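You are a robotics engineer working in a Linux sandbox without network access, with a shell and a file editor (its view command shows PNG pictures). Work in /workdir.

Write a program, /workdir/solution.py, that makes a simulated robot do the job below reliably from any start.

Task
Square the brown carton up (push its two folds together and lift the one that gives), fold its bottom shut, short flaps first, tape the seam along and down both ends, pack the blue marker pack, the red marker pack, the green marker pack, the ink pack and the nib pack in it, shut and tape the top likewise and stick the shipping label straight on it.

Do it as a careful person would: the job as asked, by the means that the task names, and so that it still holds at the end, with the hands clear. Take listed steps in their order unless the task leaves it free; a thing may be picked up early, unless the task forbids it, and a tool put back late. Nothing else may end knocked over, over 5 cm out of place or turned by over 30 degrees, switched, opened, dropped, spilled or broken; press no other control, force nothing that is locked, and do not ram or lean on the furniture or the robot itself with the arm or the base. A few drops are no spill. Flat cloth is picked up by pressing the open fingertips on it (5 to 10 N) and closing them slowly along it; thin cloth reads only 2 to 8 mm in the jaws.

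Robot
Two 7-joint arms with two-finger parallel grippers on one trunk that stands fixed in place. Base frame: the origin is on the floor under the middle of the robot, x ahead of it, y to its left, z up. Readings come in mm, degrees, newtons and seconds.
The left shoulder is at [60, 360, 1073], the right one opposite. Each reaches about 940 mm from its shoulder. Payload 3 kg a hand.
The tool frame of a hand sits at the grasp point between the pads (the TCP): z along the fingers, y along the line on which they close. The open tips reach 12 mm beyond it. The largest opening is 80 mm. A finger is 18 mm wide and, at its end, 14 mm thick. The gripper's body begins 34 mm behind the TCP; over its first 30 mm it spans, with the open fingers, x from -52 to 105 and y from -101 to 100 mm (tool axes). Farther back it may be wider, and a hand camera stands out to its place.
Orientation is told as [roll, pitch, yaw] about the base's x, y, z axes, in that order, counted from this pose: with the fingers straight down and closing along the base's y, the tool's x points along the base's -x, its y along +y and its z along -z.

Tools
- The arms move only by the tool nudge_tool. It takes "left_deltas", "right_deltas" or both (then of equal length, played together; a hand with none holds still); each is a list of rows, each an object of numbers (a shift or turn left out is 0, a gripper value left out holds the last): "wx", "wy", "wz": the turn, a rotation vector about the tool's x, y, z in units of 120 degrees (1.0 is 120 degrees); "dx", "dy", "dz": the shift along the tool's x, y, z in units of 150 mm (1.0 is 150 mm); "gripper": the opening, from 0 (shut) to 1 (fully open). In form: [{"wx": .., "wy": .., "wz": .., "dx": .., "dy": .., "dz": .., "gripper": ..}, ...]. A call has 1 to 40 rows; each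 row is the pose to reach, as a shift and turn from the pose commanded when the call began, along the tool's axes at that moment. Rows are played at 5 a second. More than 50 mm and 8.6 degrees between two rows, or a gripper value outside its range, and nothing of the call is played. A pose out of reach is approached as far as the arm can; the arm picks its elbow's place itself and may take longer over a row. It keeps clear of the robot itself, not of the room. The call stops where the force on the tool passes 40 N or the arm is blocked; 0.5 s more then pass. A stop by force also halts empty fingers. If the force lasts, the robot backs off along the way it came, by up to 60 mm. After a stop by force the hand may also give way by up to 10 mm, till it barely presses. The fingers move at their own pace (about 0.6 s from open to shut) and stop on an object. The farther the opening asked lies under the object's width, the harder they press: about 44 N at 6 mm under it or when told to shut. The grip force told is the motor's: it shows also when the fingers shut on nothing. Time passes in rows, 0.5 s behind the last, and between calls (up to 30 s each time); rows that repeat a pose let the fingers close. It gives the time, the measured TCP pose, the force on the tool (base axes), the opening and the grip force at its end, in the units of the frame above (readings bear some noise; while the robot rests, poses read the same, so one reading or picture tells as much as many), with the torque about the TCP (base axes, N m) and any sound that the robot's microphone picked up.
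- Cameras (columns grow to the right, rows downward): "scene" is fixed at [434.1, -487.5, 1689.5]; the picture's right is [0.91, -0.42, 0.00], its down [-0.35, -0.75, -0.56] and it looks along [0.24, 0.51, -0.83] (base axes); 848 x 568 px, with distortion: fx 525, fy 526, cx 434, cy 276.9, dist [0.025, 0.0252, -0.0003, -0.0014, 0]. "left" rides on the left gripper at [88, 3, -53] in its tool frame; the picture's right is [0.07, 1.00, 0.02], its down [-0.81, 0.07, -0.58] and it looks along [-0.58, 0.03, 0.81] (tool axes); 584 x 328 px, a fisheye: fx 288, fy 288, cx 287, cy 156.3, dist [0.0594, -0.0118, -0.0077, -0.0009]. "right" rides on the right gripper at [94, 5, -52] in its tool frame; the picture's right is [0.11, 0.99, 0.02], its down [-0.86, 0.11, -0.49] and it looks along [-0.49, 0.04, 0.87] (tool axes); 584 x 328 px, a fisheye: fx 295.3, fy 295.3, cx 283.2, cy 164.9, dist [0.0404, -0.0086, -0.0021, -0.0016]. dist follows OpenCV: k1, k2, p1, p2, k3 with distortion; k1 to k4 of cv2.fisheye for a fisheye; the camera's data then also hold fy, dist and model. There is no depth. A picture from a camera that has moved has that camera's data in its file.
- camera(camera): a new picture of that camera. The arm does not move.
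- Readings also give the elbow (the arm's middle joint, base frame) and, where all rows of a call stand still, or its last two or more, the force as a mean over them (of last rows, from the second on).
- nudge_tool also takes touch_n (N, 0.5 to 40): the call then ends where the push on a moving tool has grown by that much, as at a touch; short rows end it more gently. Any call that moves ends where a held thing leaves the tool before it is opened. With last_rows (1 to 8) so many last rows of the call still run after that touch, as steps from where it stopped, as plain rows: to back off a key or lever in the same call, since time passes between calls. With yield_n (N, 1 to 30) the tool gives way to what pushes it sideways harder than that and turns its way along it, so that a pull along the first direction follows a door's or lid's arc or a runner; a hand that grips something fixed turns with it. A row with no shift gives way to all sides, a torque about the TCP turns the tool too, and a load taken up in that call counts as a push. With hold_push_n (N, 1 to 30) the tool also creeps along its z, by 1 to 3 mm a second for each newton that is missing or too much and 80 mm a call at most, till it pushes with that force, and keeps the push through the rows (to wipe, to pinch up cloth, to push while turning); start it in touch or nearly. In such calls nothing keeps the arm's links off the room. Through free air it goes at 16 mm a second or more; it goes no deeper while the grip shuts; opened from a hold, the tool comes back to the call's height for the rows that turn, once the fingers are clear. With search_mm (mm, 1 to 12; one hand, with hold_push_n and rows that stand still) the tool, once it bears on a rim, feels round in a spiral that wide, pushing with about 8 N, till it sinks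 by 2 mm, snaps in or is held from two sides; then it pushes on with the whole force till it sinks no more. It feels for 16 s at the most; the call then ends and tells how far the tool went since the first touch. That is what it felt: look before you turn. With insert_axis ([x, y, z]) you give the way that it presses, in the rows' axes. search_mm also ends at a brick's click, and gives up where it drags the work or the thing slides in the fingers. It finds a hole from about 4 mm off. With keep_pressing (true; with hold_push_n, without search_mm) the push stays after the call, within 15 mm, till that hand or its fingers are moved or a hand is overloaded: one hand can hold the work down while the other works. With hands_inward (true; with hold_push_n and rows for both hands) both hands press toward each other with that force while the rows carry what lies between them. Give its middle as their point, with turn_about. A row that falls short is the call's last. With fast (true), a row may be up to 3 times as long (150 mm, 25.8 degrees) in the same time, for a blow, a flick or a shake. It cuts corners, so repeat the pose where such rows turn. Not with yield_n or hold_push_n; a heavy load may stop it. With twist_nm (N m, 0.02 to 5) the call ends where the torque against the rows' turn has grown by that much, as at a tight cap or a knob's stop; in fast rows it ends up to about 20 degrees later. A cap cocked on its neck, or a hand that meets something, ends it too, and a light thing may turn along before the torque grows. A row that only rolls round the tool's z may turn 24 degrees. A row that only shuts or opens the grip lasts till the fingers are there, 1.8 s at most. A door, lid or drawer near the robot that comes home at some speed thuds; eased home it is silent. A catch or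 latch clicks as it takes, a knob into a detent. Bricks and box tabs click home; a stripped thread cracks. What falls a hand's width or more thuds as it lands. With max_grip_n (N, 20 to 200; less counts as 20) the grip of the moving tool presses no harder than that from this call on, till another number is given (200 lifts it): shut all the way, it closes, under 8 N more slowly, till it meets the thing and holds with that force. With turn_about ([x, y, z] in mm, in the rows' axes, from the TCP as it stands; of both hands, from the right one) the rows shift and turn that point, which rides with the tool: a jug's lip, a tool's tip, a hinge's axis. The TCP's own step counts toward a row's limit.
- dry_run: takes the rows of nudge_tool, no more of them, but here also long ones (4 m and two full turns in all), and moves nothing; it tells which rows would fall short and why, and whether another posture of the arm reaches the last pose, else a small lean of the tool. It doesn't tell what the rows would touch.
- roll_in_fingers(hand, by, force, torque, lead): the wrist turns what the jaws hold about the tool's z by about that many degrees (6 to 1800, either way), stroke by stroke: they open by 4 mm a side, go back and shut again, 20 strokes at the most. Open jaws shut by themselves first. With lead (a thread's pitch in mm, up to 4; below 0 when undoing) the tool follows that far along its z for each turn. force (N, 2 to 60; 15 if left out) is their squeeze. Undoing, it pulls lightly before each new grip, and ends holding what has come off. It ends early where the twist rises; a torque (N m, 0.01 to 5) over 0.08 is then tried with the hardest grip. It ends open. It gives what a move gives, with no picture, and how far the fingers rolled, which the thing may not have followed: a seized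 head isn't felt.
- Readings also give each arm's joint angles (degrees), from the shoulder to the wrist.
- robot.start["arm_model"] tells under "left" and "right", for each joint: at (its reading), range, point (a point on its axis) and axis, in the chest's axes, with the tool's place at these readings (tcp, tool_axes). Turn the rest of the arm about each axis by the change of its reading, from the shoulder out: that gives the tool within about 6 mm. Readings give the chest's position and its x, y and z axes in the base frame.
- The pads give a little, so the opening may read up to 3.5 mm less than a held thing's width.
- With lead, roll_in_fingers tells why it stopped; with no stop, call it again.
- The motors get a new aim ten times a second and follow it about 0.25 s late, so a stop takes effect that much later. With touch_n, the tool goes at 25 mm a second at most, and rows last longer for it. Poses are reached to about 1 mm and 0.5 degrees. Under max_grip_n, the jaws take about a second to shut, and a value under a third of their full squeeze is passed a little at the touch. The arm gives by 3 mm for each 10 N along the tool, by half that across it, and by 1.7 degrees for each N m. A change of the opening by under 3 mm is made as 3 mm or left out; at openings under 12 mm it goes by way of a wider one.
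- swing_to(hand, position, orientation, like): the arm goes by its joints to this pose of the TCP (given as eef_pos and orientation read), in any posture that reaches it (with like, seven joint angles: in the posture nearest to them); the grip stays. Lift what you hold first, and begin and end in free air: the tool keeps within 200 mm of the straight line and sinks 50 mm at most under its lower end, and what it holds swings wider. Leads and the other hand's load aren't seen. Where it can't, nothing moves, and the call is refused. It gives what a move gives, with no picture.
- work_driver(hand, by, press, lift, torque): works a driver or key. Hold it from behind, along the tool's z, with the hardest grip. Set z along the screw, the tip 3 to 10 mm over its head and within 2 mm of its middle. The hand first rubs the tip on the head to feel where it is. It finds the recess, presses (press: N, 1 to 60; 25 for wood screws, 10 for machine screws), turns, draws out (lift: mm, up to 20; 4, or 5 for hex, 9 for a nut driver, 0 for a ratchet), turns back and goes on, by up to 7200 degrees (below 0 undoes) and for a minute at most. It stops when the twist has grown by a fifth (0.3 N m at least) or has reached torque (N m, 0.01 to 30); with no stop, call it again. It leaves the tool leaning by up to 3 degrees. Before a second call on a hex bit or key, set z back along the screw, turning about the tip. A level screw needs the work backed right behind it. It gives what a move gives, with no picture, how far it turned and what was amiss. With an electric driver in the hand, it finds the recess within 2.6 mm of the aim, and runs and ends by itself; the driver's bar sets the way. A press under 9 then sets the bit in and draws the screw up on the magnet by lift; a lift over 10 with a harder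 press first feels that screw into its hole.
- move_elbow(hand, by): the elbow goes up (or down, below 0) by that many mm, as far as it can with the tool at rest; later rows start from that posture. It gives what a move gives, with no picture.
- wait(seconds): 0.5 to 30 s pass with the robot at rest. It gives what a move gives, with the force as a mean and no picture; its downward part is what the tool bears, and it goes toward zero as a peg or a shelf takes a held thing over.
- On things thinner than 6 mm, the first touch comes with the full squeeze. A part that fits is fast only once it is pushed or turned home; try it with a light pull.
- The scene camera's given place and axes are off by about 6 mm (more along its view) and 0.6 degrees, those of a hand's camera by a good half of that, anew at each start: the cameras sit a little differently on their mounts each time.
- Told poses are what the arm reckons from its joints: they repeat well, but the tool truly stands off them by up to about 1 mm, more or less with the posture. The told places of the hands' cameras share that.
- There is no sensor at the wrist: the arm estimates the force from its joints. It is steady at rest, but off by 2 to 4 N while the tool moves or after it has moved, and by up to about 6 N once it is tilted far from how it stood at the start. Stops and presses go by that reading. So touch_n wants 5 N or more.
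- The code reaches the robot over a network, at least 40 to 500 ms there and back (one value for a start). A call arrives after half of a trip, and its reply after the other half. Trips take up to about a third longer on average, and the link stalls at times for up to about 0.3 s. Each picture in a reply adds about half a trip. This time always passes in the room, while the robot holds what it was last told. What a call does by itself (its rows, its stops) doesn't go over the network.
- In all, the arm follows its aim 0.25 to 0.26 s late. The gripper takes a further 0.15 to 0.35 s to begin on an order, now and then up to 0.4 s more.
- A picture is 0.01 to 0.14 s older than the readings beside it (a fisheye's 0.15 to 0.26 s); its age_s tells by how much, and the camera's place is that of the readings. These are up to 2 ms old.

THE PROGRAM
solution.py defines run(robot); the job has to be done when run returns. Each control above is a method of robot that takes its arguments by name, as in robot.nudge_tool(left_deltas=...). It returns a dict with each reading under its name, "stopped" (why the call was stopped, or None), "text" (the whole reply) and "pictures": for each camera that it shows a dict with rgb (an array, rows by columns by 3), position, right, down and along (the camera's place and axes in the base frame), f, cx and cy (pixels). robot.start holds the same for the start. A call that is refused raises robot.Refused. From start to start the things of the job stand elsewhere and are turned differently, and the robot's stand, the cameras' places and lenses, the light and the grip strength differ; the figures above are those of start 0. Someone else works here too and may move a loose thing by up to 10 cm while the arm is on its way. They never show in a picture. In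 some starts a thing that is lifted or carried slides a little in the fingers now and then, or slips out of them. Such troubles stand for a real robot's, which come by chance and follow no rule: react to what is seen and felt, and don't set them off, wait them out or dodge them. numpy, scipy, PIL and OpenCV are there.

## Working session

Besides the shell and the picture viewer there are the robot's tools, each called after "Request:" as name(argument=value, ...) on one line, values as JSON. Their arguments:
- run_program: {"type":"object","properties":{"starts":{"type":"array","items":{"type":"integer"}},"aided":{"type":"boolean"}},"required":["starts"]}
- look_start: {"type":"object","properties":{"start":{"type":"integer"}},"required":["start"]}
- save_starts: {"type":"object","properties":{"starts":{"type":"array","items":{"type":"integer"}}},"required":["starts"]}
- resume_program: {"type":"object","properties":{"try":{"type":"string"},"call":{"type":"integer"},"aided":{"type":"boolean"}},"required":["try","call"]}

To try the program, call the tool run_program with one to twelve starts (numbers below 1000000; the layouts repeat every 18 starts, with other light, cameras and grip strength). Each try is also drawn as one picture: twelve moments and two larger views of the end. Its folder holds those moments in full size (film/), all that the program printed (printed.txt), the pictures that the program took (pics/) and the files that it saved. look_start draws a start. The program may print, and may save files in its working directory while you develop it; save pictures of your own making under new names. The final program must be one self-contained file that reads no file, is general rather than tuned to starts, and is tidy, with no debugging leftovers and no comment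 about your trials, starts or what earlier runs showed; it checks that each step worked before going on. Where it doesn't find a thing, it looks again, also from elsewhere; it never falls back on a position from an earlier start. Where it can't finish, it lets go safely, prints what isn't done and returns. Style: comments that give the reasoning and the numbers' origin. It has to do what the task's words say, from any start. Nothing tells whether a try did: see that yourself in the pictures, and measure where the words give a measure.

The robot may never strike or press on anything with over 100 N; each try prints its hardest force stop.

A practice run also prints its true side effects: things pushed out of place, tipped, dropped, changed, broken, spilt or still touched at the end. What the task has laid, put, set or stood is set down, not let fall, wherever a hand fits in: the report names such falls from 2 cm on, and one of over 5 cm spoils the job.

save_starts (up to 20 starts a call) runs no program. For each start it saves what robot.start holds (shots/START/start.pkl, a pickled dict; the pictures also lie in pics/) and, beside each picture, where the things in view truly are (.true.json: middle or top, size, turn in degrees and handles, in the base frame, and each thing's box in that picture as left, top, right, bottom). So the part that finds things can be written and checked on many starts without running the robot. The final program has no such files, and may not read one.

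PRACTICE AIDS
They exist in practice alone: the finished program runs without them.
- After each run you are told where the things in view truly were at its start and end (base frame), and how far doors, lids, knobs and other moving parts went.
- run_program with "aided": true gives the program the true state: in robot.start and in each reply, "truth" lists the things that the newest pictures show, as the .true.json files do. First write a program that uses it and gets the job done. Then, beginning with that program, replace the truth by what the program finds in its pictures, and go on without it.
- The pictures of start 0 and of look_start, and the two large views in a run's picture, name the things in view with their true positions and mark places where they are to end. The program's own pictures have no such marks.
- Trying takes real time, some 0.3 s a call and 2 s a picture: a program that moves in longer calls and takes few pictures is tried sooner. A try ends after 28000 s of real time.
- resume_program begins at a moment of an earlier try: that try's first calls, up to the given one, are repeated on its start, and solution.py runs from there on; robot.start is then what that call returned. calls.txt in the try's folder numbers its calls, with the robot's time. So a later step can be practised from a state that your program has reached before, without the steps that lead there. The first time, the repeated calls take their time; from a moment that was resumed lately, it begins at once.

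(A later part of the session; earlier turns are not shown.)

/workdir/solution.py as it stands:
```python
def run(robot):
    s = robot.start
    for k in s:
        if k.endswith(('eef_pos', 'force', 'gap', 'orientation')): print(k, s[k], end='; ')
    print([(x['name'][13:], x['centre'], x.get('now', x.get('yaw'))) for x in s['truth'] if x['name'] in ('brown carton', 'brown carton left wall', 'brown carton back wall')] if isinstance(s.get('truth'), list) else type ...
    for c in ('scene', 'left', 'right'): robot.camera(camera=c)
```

```bash
cd /workdir && cp dev/final_run111.py solution.py && wc -l solution.py && ls dev dev/src && diff -r dev/src dev/src_111 | head -120
```

```text
1691 solution.py
dev:
G.sh
L.sh
build.py
chk.py
cmp.py
debug.py
ed.py
exp1.py
exp2.py
exp3.py
exp4.py
exp5.py
f.sh
final_run111.py
g.sh
kin.py
l.sh
lay.py
lib.py
log.sh
mcp.py
mk.sh
mont.py
off.py
pics.py
plan.py
q.sh
roller.py
sc.py
see.sh
smoke.py
sol.py
src
src_111
src_before_tidy
t.sh
t1.py
t2.py
t3.py
t4.py
t5.py
t6.py
tools.py
unroll.py
x.py
x1.py
x_drop.py

dev/src:
10_geometry.py
15_models.py
20_arms.py
30_vision.py
40_poses.py
50_job.py
diff -r dev/src/50_job.py dev/src_111/50_job.py
773c773
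<     def best_grip(self, name, shifting=False, without=None, shift=at()):
---
>     def best_grip(self, name, shifting=False, without=None):
775,777c775,776
<         of the open jaws, the distance from other things, and what is left of reach and wrist turn.
<         It can also be asked for as it would be without a neighbour, or after a shift of the pack."""
<         pack, options = shift @ self.where[name], []
---
>         of the open jaws, the distance from other things, and what is left of reach and wrist turn."""
>         pack, options = self.where[name], []
818c817,818
<         grip = self.best_grip(name, shifting=True)[1]
---
>         grip = packing_poses(name, self.scale)[0]
>         grip = max((start @ grip, start @ rz(180) @ grip), key=lambda pose: pose[1, 0])
820c820
<         def merit(shift):  # room to set it down and to take it again, and no longer a way than needed
---
>         def merit(shift):
823,833c823,829
<                        self.on_table(points) - 10, spare_reach('left', shift @ grip) - 5)
<             if room > 0:
<                 way = at(z=60) @ blend(grip, shift @ grip, 0.5), shift @ grip
<                 room = min(room, clearance(np.vstack([hand_points(pose, 70) for pose in way]), hindrances),
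<                            2 * min(self.best_grip(name, shift=shift)[0], 6))
<             return room - 0.01 * norm(place(shift @ start - start)) - 0.02 * abs(yaw(shift))
< 
<         ys = np.arange(-160, 520 - place(start)[1], 20)  # up to well short of the table's left end
<         shifts = [slid(start, *offset) @ inv(start) for offset in block(range(-360, 121, 20), ys, (-25, 0, 25))]
<         shift = max(shifts, key=merit)
<         self.pick(name, shifting=True)
---
>                        self.on_table(points) - 10, spare_reach('left', shift @ grip) - 15,
>                        clearance(hand_points(shift @ grip, 70), hindrances))
>             return min(room, 12) - 0.01 * norm(place(shift))
> 
>         ys = [y for y in range(-160, 161, 20) if place(start)[1] + y < 520]  # well short of the table's left end
>         shift = max((at(x, y) for x in range(-360, 121, 20) for y in ys), key=merit)
>         grip = self.pick(name, shifting=True)
```

```bash
cd /workdir && cat dev/src/50_job.py | sed -n 1,420p
```

```text
# ------------------------------------------------------------------------------------- the job

# The seam's headings. Across the table, each hand has one end of the carton to itself. For taping
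# it points at the robot, as the right wrist can hold the gun upright only from the side.
ACROSS, ALONG = -90, -15
CREASED = 33        # the angle to which a long flap springs back after it has been folded flat
COVERED = (85, 85)  # the short flaps' angles once a long flap lies over their corners


class Job:
    """The steps of the job, and what is known of the table between them."""

    def __init__(self, robot):
        self.arms = Arms(robot)
        self.eyes = Eyes(robot, self.arms)
        self.table = 740.0    # a usual table's height, enough to aim the first pictures; then seen and felt
        self.edge = None      # the table's near edge
        self.scale = 1.0      # the packs' true size over their nominal one
        self.where = {}       # poses of the loose things on the table
        self.box = None       # the carton's pose
        self.hinge = None     # the height of its upper long flaps' hinges, once it stands
        self.longs = (0, 0)   # the angles of its upper long flaps
        self.shorts = (0, 0)  # and of its upper short flaps
        self.gun_home = None  # where the gun lay when it was first taken
        self.gun_slip = 0.0   # how far it has slid down in the fingers
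        self.tallest = 80     # the height of the tallest thing on the table; at first the label's feeder
        self.sidestep = 0     # the angle by which all viewpoints are moved round what they look at

    def steps(self):
        def shutting(side):
            return [(f'folding the short {side} flaps', self.fold_shorts),
                    (f'folding the long {side} flaps', self.fold_longs),
                    (f'turning the {side} seam to the robot', self.turn_box),
                    (f'taping the {side}', self.tape_seam)]

        return [('looking the table over', self.survey),
                ('squaring the carton up', self.square_up),
                ('standing the carton up', self.stand_up),
                *shutting('bottom'),
                ('tipping the carton', self.tumble),
                ('standing the carton on its bottom', self.stand_upright),
                ('folding the long top flaps out', self.fold_out),
                *((f'packing the {name}', lambda name=name: self.pack(name)) for name in PACKS),
                *shutting('top'),
                ('sliding the tape gun to where it lay', self.return_gun),
                ('laying the label on', self.lay_label),
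                ('pressing the label down', self.press_label),
                ('taking the hands away', lambda: self.rest(*SIDE))]

    def work(self):
        """Each step gets six attempts; the later ones look from other angles."""
        steps = self.steps()
        while steps and any(self.attempt(*steps[0], sidestep) for sidestep in (0, 0, 15, -15, 0, 25)):
            del steps[0]
        if steps:
            print('not done:', ', '.join(name for name, _ in steps))

    def attempt(self, name, step, sidestep=0):
        """A step begins with a look and raises a Setback where a check fails, so it can be tried again."""
        self.sidestep = sidestep
        try:
            step()
            return True
        except (Setback, self.arms.robot.Refused) as trouble:
            print(f'{name}: {trouble}')
        self.back_off()
        return False

    def back_off(self):
        """Each hand lowers what it holds until that stands on something, lets go and withdraws."""
        arms = self.arms

        def lower(hand):
            if arms.holds(hand):  # 7 N is just over the error of the force reading
                arms.move({hand: at(z=self.table - place(arms.aim[hand])[2]) @ arms.aim[hand]}, step=3, touch_n=7)

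        def release(hand):
            self.let_go(hand, arms.gap(hand) + 8)

        busy = [hand for hand in SIDE if not np.allclose(arms.aim[hand], REST[hand])]
        for action, hand in itertools.product((lower, release, self.rest), busy):
            with contextlib.suppress(Setback, arms.robot.Refused):
                action(hand)

    # -- moving

    def travel(self, goals, hang=0, **options):
        """Takes hands to their goals (pose, opening): up, across over everything, and down. There is
        room for a load that hangs this far below the fingers, and for the 50 mm that a swing may sink."""
        def raised(hand, pose):
            lowest = hand_points(pose, 80)[:, 2].min() - hang
            return drawn_in(hand, at(z=max(0, self.table + self.tallest + 60 - lowest)) @ pose)

        arms = self.arms
        low = [hand for hand in goals if not np.allclose(raised(hand, arms.aim[hand]), arms.aim[hand])]
        if low:
            arms.move({hand: raised(hand, arms.aim[hand]) for hand in low})
        # The hand whose goal is farther from the other hand goes first.
        for hand in sorted(goals, key=lambda hand: -norm(place(goals[hand][0] - arms.aim[OTHER[hand]]))):
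            goal = goals[hand][0]
            start, end = arms.aim[hand], raised(hand, goal)
            before, after = np.array(arms.reply[hand + '_joint angles']), arms.posture(hand, goal)
            if not np.allclose(start, end) and not arms.swing(hand, end, after):
                # A straight way then, turning as the joints would: the shortest turn may run into a stop.
                turns = {share: arms.tool(hand, before + share * (after - before)) for share in (0.25, 0.5, 0.75)}
                way = [at(*place(blend(start, end, share) - turn)) @ turn for share, turn in turns.items()]
                arms.move({hand: [raised(hand, pose) for pose in way] + [end]})
        arms.move({hand: [(raised(hand, goal), gap), goal] for hand, (goal, gap) in goals.items()}, **options)

    def rest(self, *hands):
        self.travel({hand: (REST[hand], 80) for hand in hands})

    def pinch(self, hand, pose):
        self.arms.move({hand: pose}, step=10, settle=1)
        if not 0.8 < self.arms.grip(hand, 0) < 2 * CARD:  # the pads give, so the card reads thinner than it is
            self.let_go(hand)
            raise Setback('the fingers missed the flap')

    def let_go(self, hand, gap=30):
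        self.arms.grip(hand, gap)
        self.arms.move({hand: self.arms.aim[hand] @ at(z=-50)}, step=15)

    # -- looking

    def look(self, aims):
        """aims: for each hand its attitude, the point that its camera is to look at, and from how far."""
        self.travel({hand: (self.eyes.viewpoint(hand, rz(self.sidestep) @ attitude, target, distance), 80)
                     for hand, (attitude, target, distance) in aims.items()}, settle=3)
        return [self.eyes.shoot(hand, self.table) for hand in aims]

    def watch(self, height, hands=SIDE):
        """Looks at the carton from high on the hand's own side. The hand's heading there is the middle
        of its last joint's range, so every work pose is reached from it by the shortest turn."""
        target = place(self.box) + (0, 0, height)
        return self.look({hand: (rz(-60 * SIDE[hand]) @ ry(-height / 10) @ DOWN, target, 480) for hand in hands})

    def look_twice(self, hand, target, distance):
        """From two sides, as the fingers or a neighbour may hide a part of a thing from one."""
        return [self.look({hand: (rz(heading * SIDE[hand]) @ ry(10) @ DOWN, target, distance)})[0]
                for heading in (-90, -20)]

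    def find(self, names, hand, distance, *other_looks):
        """Looks where these things were, and elsewhere for any that is missing. A thing that has
        moved gets a second look from near by."""
        def near_by():  # aimed a little short, since the fingers hide the far part of the picture
            return self.look_twice(hand, before.mean(0) * (0.92, 1, 1), distance)

        self.rest(OTHER[hand])
        all_round = [lambda x=x, y=y: self.look_twice(hand, (x, y * SIDE[hand], self.table), 480)
                     for x, y in ((680, 380), (850, 200), (620, 80))]  # these cover the arm's reach
        for _ in range(3):
            before, missing = np.array([place(self.where[name]) for name in names]), set(names)
            for look in (near_by, *other_looks, *all_round):
                views = look() if missing else []
                for name in sorted(missing):
                    with contextlib.suppress(Setback):
                        self.where[name] = self.locate(views, name)
                        missing.remove(name)
            if missing:
                raise Setback(f'the {min(missing)} is not to be found')
            if np.allclose(before, [place(self.where[name]) for name in names], atol=60):
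                return

    def locate(self, views, name, around=None):
        """Finds a thing that lies on the table: anywhere on its side, or within 150 mm of a pose.
        A match of 0.35 means that two thirds of its outline show its colour, 0.8 nine tenths."""
        match, pose = self.best_match(views, *self.looks(name), around)
        if name == 'tape gun' and match < 0.8:
            match, pose = max(self.fallen_guns(views), key=lambda found: found[0])
        if match < 0.35:
            raise Setback(f'the {name} is not to be seen')
        return pose

    def fallen_guns(self, views):
        """The best match for each way the gun can rest. Its red handle tells its tape from the carton."""
        for rest in GUN_RESTS:
            parts = [HANDLE, ROLL, ROLLER] if rest[2, 2] > -0.5 else BESIDE_PLATE
            match, pose = self.best_match(views, 'red or brown', placed(rest, parts), *self.looks('tape gun')[2:])
            yield match * (showing(views, 'red', pose @ rest, HANDLE) > 0.3), pose @ rest

    def best_match(self, views, colour, parts, floor, ys, yaws, around=None):
        xs = (430, 1130)
        if around is not None:
            xs, ys = ((c - 270, c + 270) for c in place(around)[:2])
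        contrast, *guess = search(views, colour, parts, floor, xs, ys, yaws)
        (x, y, heading), match = fit(views, colour, lambda x, y, heading: placed(at(x, y, floor) @ rz(heading), parts),
                                     np.array(guess, float), np.array([5, 5, 3]))
        if colour == 'white' and contrast < 1.35:  # the corner of a larger white thing gives 1.1
            match = 0
        return match, at(x, y, floor) @ rz(heading)

    def confirm(self, name, *hands):
        """A last look before the hand goes down, as someone may have moved the thing meanwhile."""
        views, (colour, parts, *_) = [self.eyes.shoot(hand, self.table) for hand in hands], self.looks(name)
        old = self.where.get(name, self.box)
        new, outline = self.locate(views, name, old), np.vstack(parts)
        gain = showing(views, colour, new, outline) - showing(views, colour, old, outline)
        if norm(place(new - old)) > 10 and gain > 0.1:  # a single picture may be off by up to 10 mm
            raise Setback(f'the {name} has been moved')

    def looks(self, name):
        """A thing's colour and parts, the height it lies at, and the spans of y and of headings to search."""
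        if name == 'flat carton':
            return 'brown', FLAT, self.table, (-450, 500), range(-45, 46, 5)
        if name == 'tape gun':
            return 'red', [HUB, HANDLE], self.table, (-750, 100), range(-180, 180, 5)
        if name == 'label':
            return 'white', [LABEL], self.table + 75, (-680, -150), range(-60, 61, 6)
        colour, size = PACKS[name]
        corners = brick(*size) * self.scale
        # The white pack's sides, in shade, are as grey as the table: only its top counts.
        parts = [corners[1::2] if colour == 'white' else corners]
        return colour, parts, self.table, (min(place(self.box)[1] - 90, 0), 700), range(0, 180, 10)

    def obstacles(self, *but):
        shapes = {name: [brick(*size) * self.scale] for name, (_, size) in PACKS.items()}
        shapes.update({'tape gun': GUN, 'label': [FEEDER, LABEL]})
        return [(pose, part) for name, pose in self.where.items() if name not in but for part in shapes[name]]

    def on_table(self, points):
        """How far all these points lie behind the table's near edge."""
        return apply(inv(self.edge), points)[:, 0].min()

    def survey(self):
        """Five pictures by each hand, turned well apart. They overlap on the printed packs, which
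        serve to check both cameras. Each aim: heading, pitch, roll, y looked at, distance."""
        rounds = [((0, 0, 0, 300, 430), (0, 0, 0, -300, 430)),
                  ((45, 0, 0, 300, 450), (-45, 0, 0, -380, 450)),
                  ((-90, 0, 0, 180, 450), (90, 30, 0, -350, 380)),
                  ((-90, 35, 0, 380, 350), (90, 0, 0, -50, 430)),
                  ((-20, 0, -25, 280, 420), (50, -10, 0, 200, 450))]
        views = []
        for aims in rounds:
            views += self.look({hand: (rz(heading) @ ry(pitch) @ rx(roll) @ DOWN, (750, y, self.table), distance)
                                for hand, (heading, pitch, roll, y, distance) in zip(SIDE, aims)})
        errors = mount_errors(views, self.table + 20)
        self.eyes.error = {hand: self.eyes.error[hand] @ errors[hand] for hand in SIDE}
        for view in views:
            view.pose = view.pose @ errors[view.hand]
        flat = self.locate(views, 'flat carton')
        # The carton's outline fits all the views at one height only, which is the table's.
        (x, y, self.table, heading), _ = fit(views, 'brown', lambda x, y, z, turn: placed(at(x, y, z) @ rz(turn), FLAT),
                                             np.r_[place(flat), yaw(flat)], np.array([4, 4, 6, 1]))
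        self.box = at(x, y, self.table) @ rz(heading)
        self.edge = near_edge(views, self.table)
        self.scale = np.median([self.measure(views, name) for name in PACKS if name != 'nib pack'])
        self.where = {name: self.locate(views, name) for name in (*PACKS, 'tape gun', 'label')}

    def measure(self, views, name):
        """A pack's true size over its nominal one."""
        pose, (colour, size) = self.locate(views, name), PACKS[name]
        return fit(views, colour, lambda x, y, scale: [apply(pose @ at(x, y), brick(*size) * scale)],
                   np.array([0, 0, 1.0]), np.array([2, 2, 0.04]))[0][2]

    # -- squaring up

    def room_at_folds(self, flat):
        """The tightest margin for squaring the carton up where it lies so, and for taking it afterwards."""
        first, last = squaring_poses(2, -16), squaring_poses(133, 0)
        hands = np.vstack([hand_points(flat @ first['left'], 0), hand_points(flat @ first['right'], 80)])
        reach = min(spare_reach(hand, flat @ poses[hand]) for poses in (first, last) for hand in SIDE)
        twist = spare_twist('right', flat @ lying_pinch(77)) - 8  # the carton may turn by 8 degrees as it opens
        walls = apply(flat, brick(110, 2 * FOLD, 0))
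        return min(clearance(hands, self.obstacles()), reach, twist, self.on_table(walls))

    def make_room(self):
        """Slides the flat carton under the fingertips to where both hands fit beside its folds."""
        start, rim, obstacles = self.box, surface(np.vstack(FLAT)), self.obstacles()
        tight = min(clearance(apply(start, rim), obstacles), 5)

        def merit(goal):  # enough room, nothing brushed on the way, and no longer a way than needed
            way = min(clearance(apply(blend(start, goal, share), rim), obstacles) for share in (0.15, 0.4, 0.7, 1))
            return (min(self.room_at_folds(goal), 16) + 2 * min(way - tight, 0)
                    - 0.02 * norm(place(goal) - place(start)) - 0.03 * abs(yaw(goal) - yaw(start)))

        shifts = block(range(-120, 41, 20), range(-60, 61, 10), range(-28, 15, 7))
        goal = max((at(x, y) @ start @ rz(turn) for x, y, turn in shifts), key=merit)
        tips = at(-30, 0, 12) @ DOWN
        hand = max(SIDE, key=lambda hand: spare_reach(hand, start @ tips))
        self.travel({OTHER[hand]: (REST[OTHER[hand]], 80), hand: (at(z=200) @ start @ tips, 80)}, settle=3)
        self.confirm('flat carton', hand)
        self.arms.move({hand: at(z=40) @ start @ tips})
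        self.arms.move({hand: at(z=10) @ start @ tips}, step=8, settle=2)
        self.arms.press(hand, DOWNWARD, 4, 20)
        self.arms.move({hand: goal @ inv(start) @ self.arms.aim[hand]}, step=8, turn=2, settle=2)
        self.arms.move({hand: at(z=150) @ goal @ tips})
        self.box = goal

    def square_up(self):
        """Pushes the two folds together and lifts the right one, whose wall then swings up."""
        for attempt in range(4):
            self.box = self.locate(self.watch(0), 'flat carton')
            if attempt == 3 or self.room_at_folds(self.box) > 10 - 3 * attempt:
                break
            self.make_room()
        arms = self.arms
        beside = {hand: self.box @ pose for hand, pose in squaring_poses(2, -16).items()}
        self.travel({hand: (at(z=170) @ beside[hand], 80) for hand in SIDE}, settle=3)
        self.confirm('flat carton', *SIDE)
        arms.move({hand: (at(z=30) @ beside[hand], 80 * (hand == 'right')) for hand in SIDE}, step=25)
        arms.move(beside, step=8, settle=2)
        # The folds are only 7 mm thick, so each hand feels for the table by itself.
        felt = {}
        for hand in SIDE:
            arms.press(hand, DOWNWARD, 3, 20)
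            felt[hand] = hand_points(arms.pose(hand), arms.gap(hand))[:, 2].min()
            arms.move({hand: at(z=felt[hand] - self.table) @ beside[hand]})
        flat = {hand: at(z=felt[hand] - self.table) @ self.box for hand in SIDE}
        self.table = np.mean(list(felt.values()))

        def lift(stages, hands=SIDE):
            ways = {hand: [flat[hand] @ squaring_poses(*stage)[hand] for stage in stages] for hand in hands}
            arms.move(ways, step=5, turn=3, settle=2)

        # 26 mm of overlap make about 23 N. The right fold then gives, and needs less the higher it gets.
        lift([(2, 26)])
        if min(norm(arms.lag(hand)) for hand in SIDE) < 4:
            raise Setback('the fingers missed the folds')
        lift([(4, 26, 1), (8, 23, 2), (14, 15, 3.5), (22, 10, 5), (32, 8, 5)])
        lift([(angle, 7, 5) for angle in range(40, 81, 10)] + [(88, 4, 11)])
        # The walls spring back by 56 degrees, so the right hand bends them on to just short of their stop.
        arms.move({'left': self.box @ at(0, 130, 170) @ inv(self.box) @ arms.aim['left']})
        lift([(angle, 0, np.interp(angle, (100, 120), (11, 7))) for angle in range(93, 134, 8)], ['right'])
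        lift([(angle, -4, -6) for angle in range(125, 60, -10)], ['right'])
        arms.move({'right': at(0, -10, 120) @ arms.aim['right']})
        self.box = self.box @ at(0, -50, self.table - place(self.box)[2])
        self.tallest = 2 * HALF_W + CARD
        self.find_tube()

    def find_tube(self):
        """Measures where the lying carton is, and tells how steeply its walls stand."""
        def shape(x, y, heading, angle):
            return [apply(slid(self.box, x, y, heading), lying_tube(angle))]

        (x, y, heading, angle), match = fit(self.watch(70), 'brown', shape,
                                            np.array([0, 0, 0, 75.0]), np.array([15, 15, 5, 10]))
        if match < 0.75 or not 60 < angle < 110:
            raise Setback('the carton does not lie open')
        self.box = slid(self.box, x, y, heading)
        return angle

    # -- standing up

    def station(self, heading, needs, keep_free=()):
        """The carton's best place: on the table, clear of the things, and with each needed
        (hand, pose on the carton) within reach. The tightest of these margins counts the most."""
        rim, obstacles = surface(brick(2 * HALF_L, 2 * HALF_W, 20)), self.obstacles()
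        hands = np.vstack([hand_points(pose, 30) for _, pose in needs])

        def merit(box):
            margins = [clearance(apply(box, rim), obstacles + list(keep_free)) - 10,
                       self.on_table(apply(box, rim * (0.88, 1, 1))) + 5,  # an end may overhang a little
                       clearance(apply(box, hands), obstacles)]
            margins += [min(spare_reach(hand, box @ pose) / 2, 2 * spare_twist(hand, box @ pose))
                        for hand, pose in needs]
            return -sum(np.exp(-margin / 12) for margin in margins)

        spots = block(range(590, 701, 10), range(-140, 161, 10), (self.table,))  # where both arms can work
        return max((at(*spot) @ rz(heading) for spot in spots), key=merit)

    def folding_station(self):
        needs = [(hand, short_flap_stroke(self.hinge, -side)[-1]) for hand, side in SIDE.items()]
        needs += [('right', top_pinch(self.hinge, 0)), ('left', side_pinch(self.hinge, 1, 70, 50))]
        if self.hinge == HINGE_TOP:
            needs += [('left', packing_poses(name, self.scale)[2]) for name in PACKS]
        return self.station(ACROSS, needs)

    def stand_up(self):
        """The right hand takes the upper bottom flap and stands the carton on its open top."""
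        angle = self.find_tube()
        self.hinge = HINGE_BOTTOM
        self.stand(self.box @ lying_pinch(angle), top_pinch(self.hinge, 0))
        self.box = self.box @ at(-HALF_W * cos(angle))  # still skewed, its middle lies beside that of the held wall

    def stand(self, flap, hold):
        """Takes the lying carton by the flap on top, lets it swing down and stands it across the table."""
        self.travel({'left': (REST['left'], 80), 'right': (flap @ at(z=-70), 50)})
        self.pinch('right', flap)
        goal = self.folding_station()
        # The hand rises as it turns down, so that the carton's lowest edge stays off the table.
        way = [at(z=rise) @ flap @ rx(-turn) for turn, rise in ((0, 15), (30, 120), (60, 170), (90, 170))]
        self.arms.move({'right': way + [at(z=85) @ goal @ hold]}, step=20, turn=6, settle=2)
        self.arms.move({'right': goal @ hold}, step=10, settle=2)
        self.let_go('right')
        self.box, self.tallest, self.longs, self.shorts = goal, self.hinge + FLAP, (0, 0), (0, 0)

    # -- flaps

    def find_box(self):
        """Measures where the carton is, and how its long flaps stand."""
        def shape(x, y, heading, *longs):
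            return placed(slid(self.box, x, y, heading), standing_box(self.hinge, longs, self.shorts))

        for step in (8, 20, 30):
            guess, spread = np.array([0.0, 0, 0, *self.longs]), np.array([step, step, step / 2, 8, 8])
            (x, y, heading, *longs), match = fit(self.watch(self.hinge), 'brown', shape, guess, spread)
            self.box = slid(self.box, x, y, heading)
            if match > 0.4 and np.hypot(x, y) < 30:  # packs inside take up to half of the match
                self.longs = longs
                return
        raise Setback('the carton does not stand as it should')

    def fold_shorts(self):
        """Both short flaps at once: the two pushes cancel, where one alone would slide or shear the
        carton. Going in between the long flaps, the short ones draw it fully square."""
        if self.hinge == HINGE_TOP:
            self.find_box()
        strokes = {hand: [self.box @ pose for pose in short_flap_stroke(self.hinge, -side)]
                   for hand, side in SIDE.items()}
        self.travel({hand: (stroke[0], 0) for hand, stroke in strokes.items()})
        self.arms.move({hand: stroke[1] for hand, stroke in strokes.items()}, step=20)
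        self.arms.move({hand: stroke[2:] for hand, stroke in strokes.items()}, step=7, turn=4, settle=2)
        lags = [norm(self.arms.lag(hand)) for hand in strokes]  # a free flap holds its hand off by 2 to 4 mm
        self.arms.move({hand: at(z=110) @ stroke[-1] for hand, stroke in strokes.items()}, step=20)
        if min(lags) < 1.2 or max(lags) > 7:
            self.find_box()
            raise Setback('a short flap was missed or has jammed')
        self.shorts = (55, 55)
```

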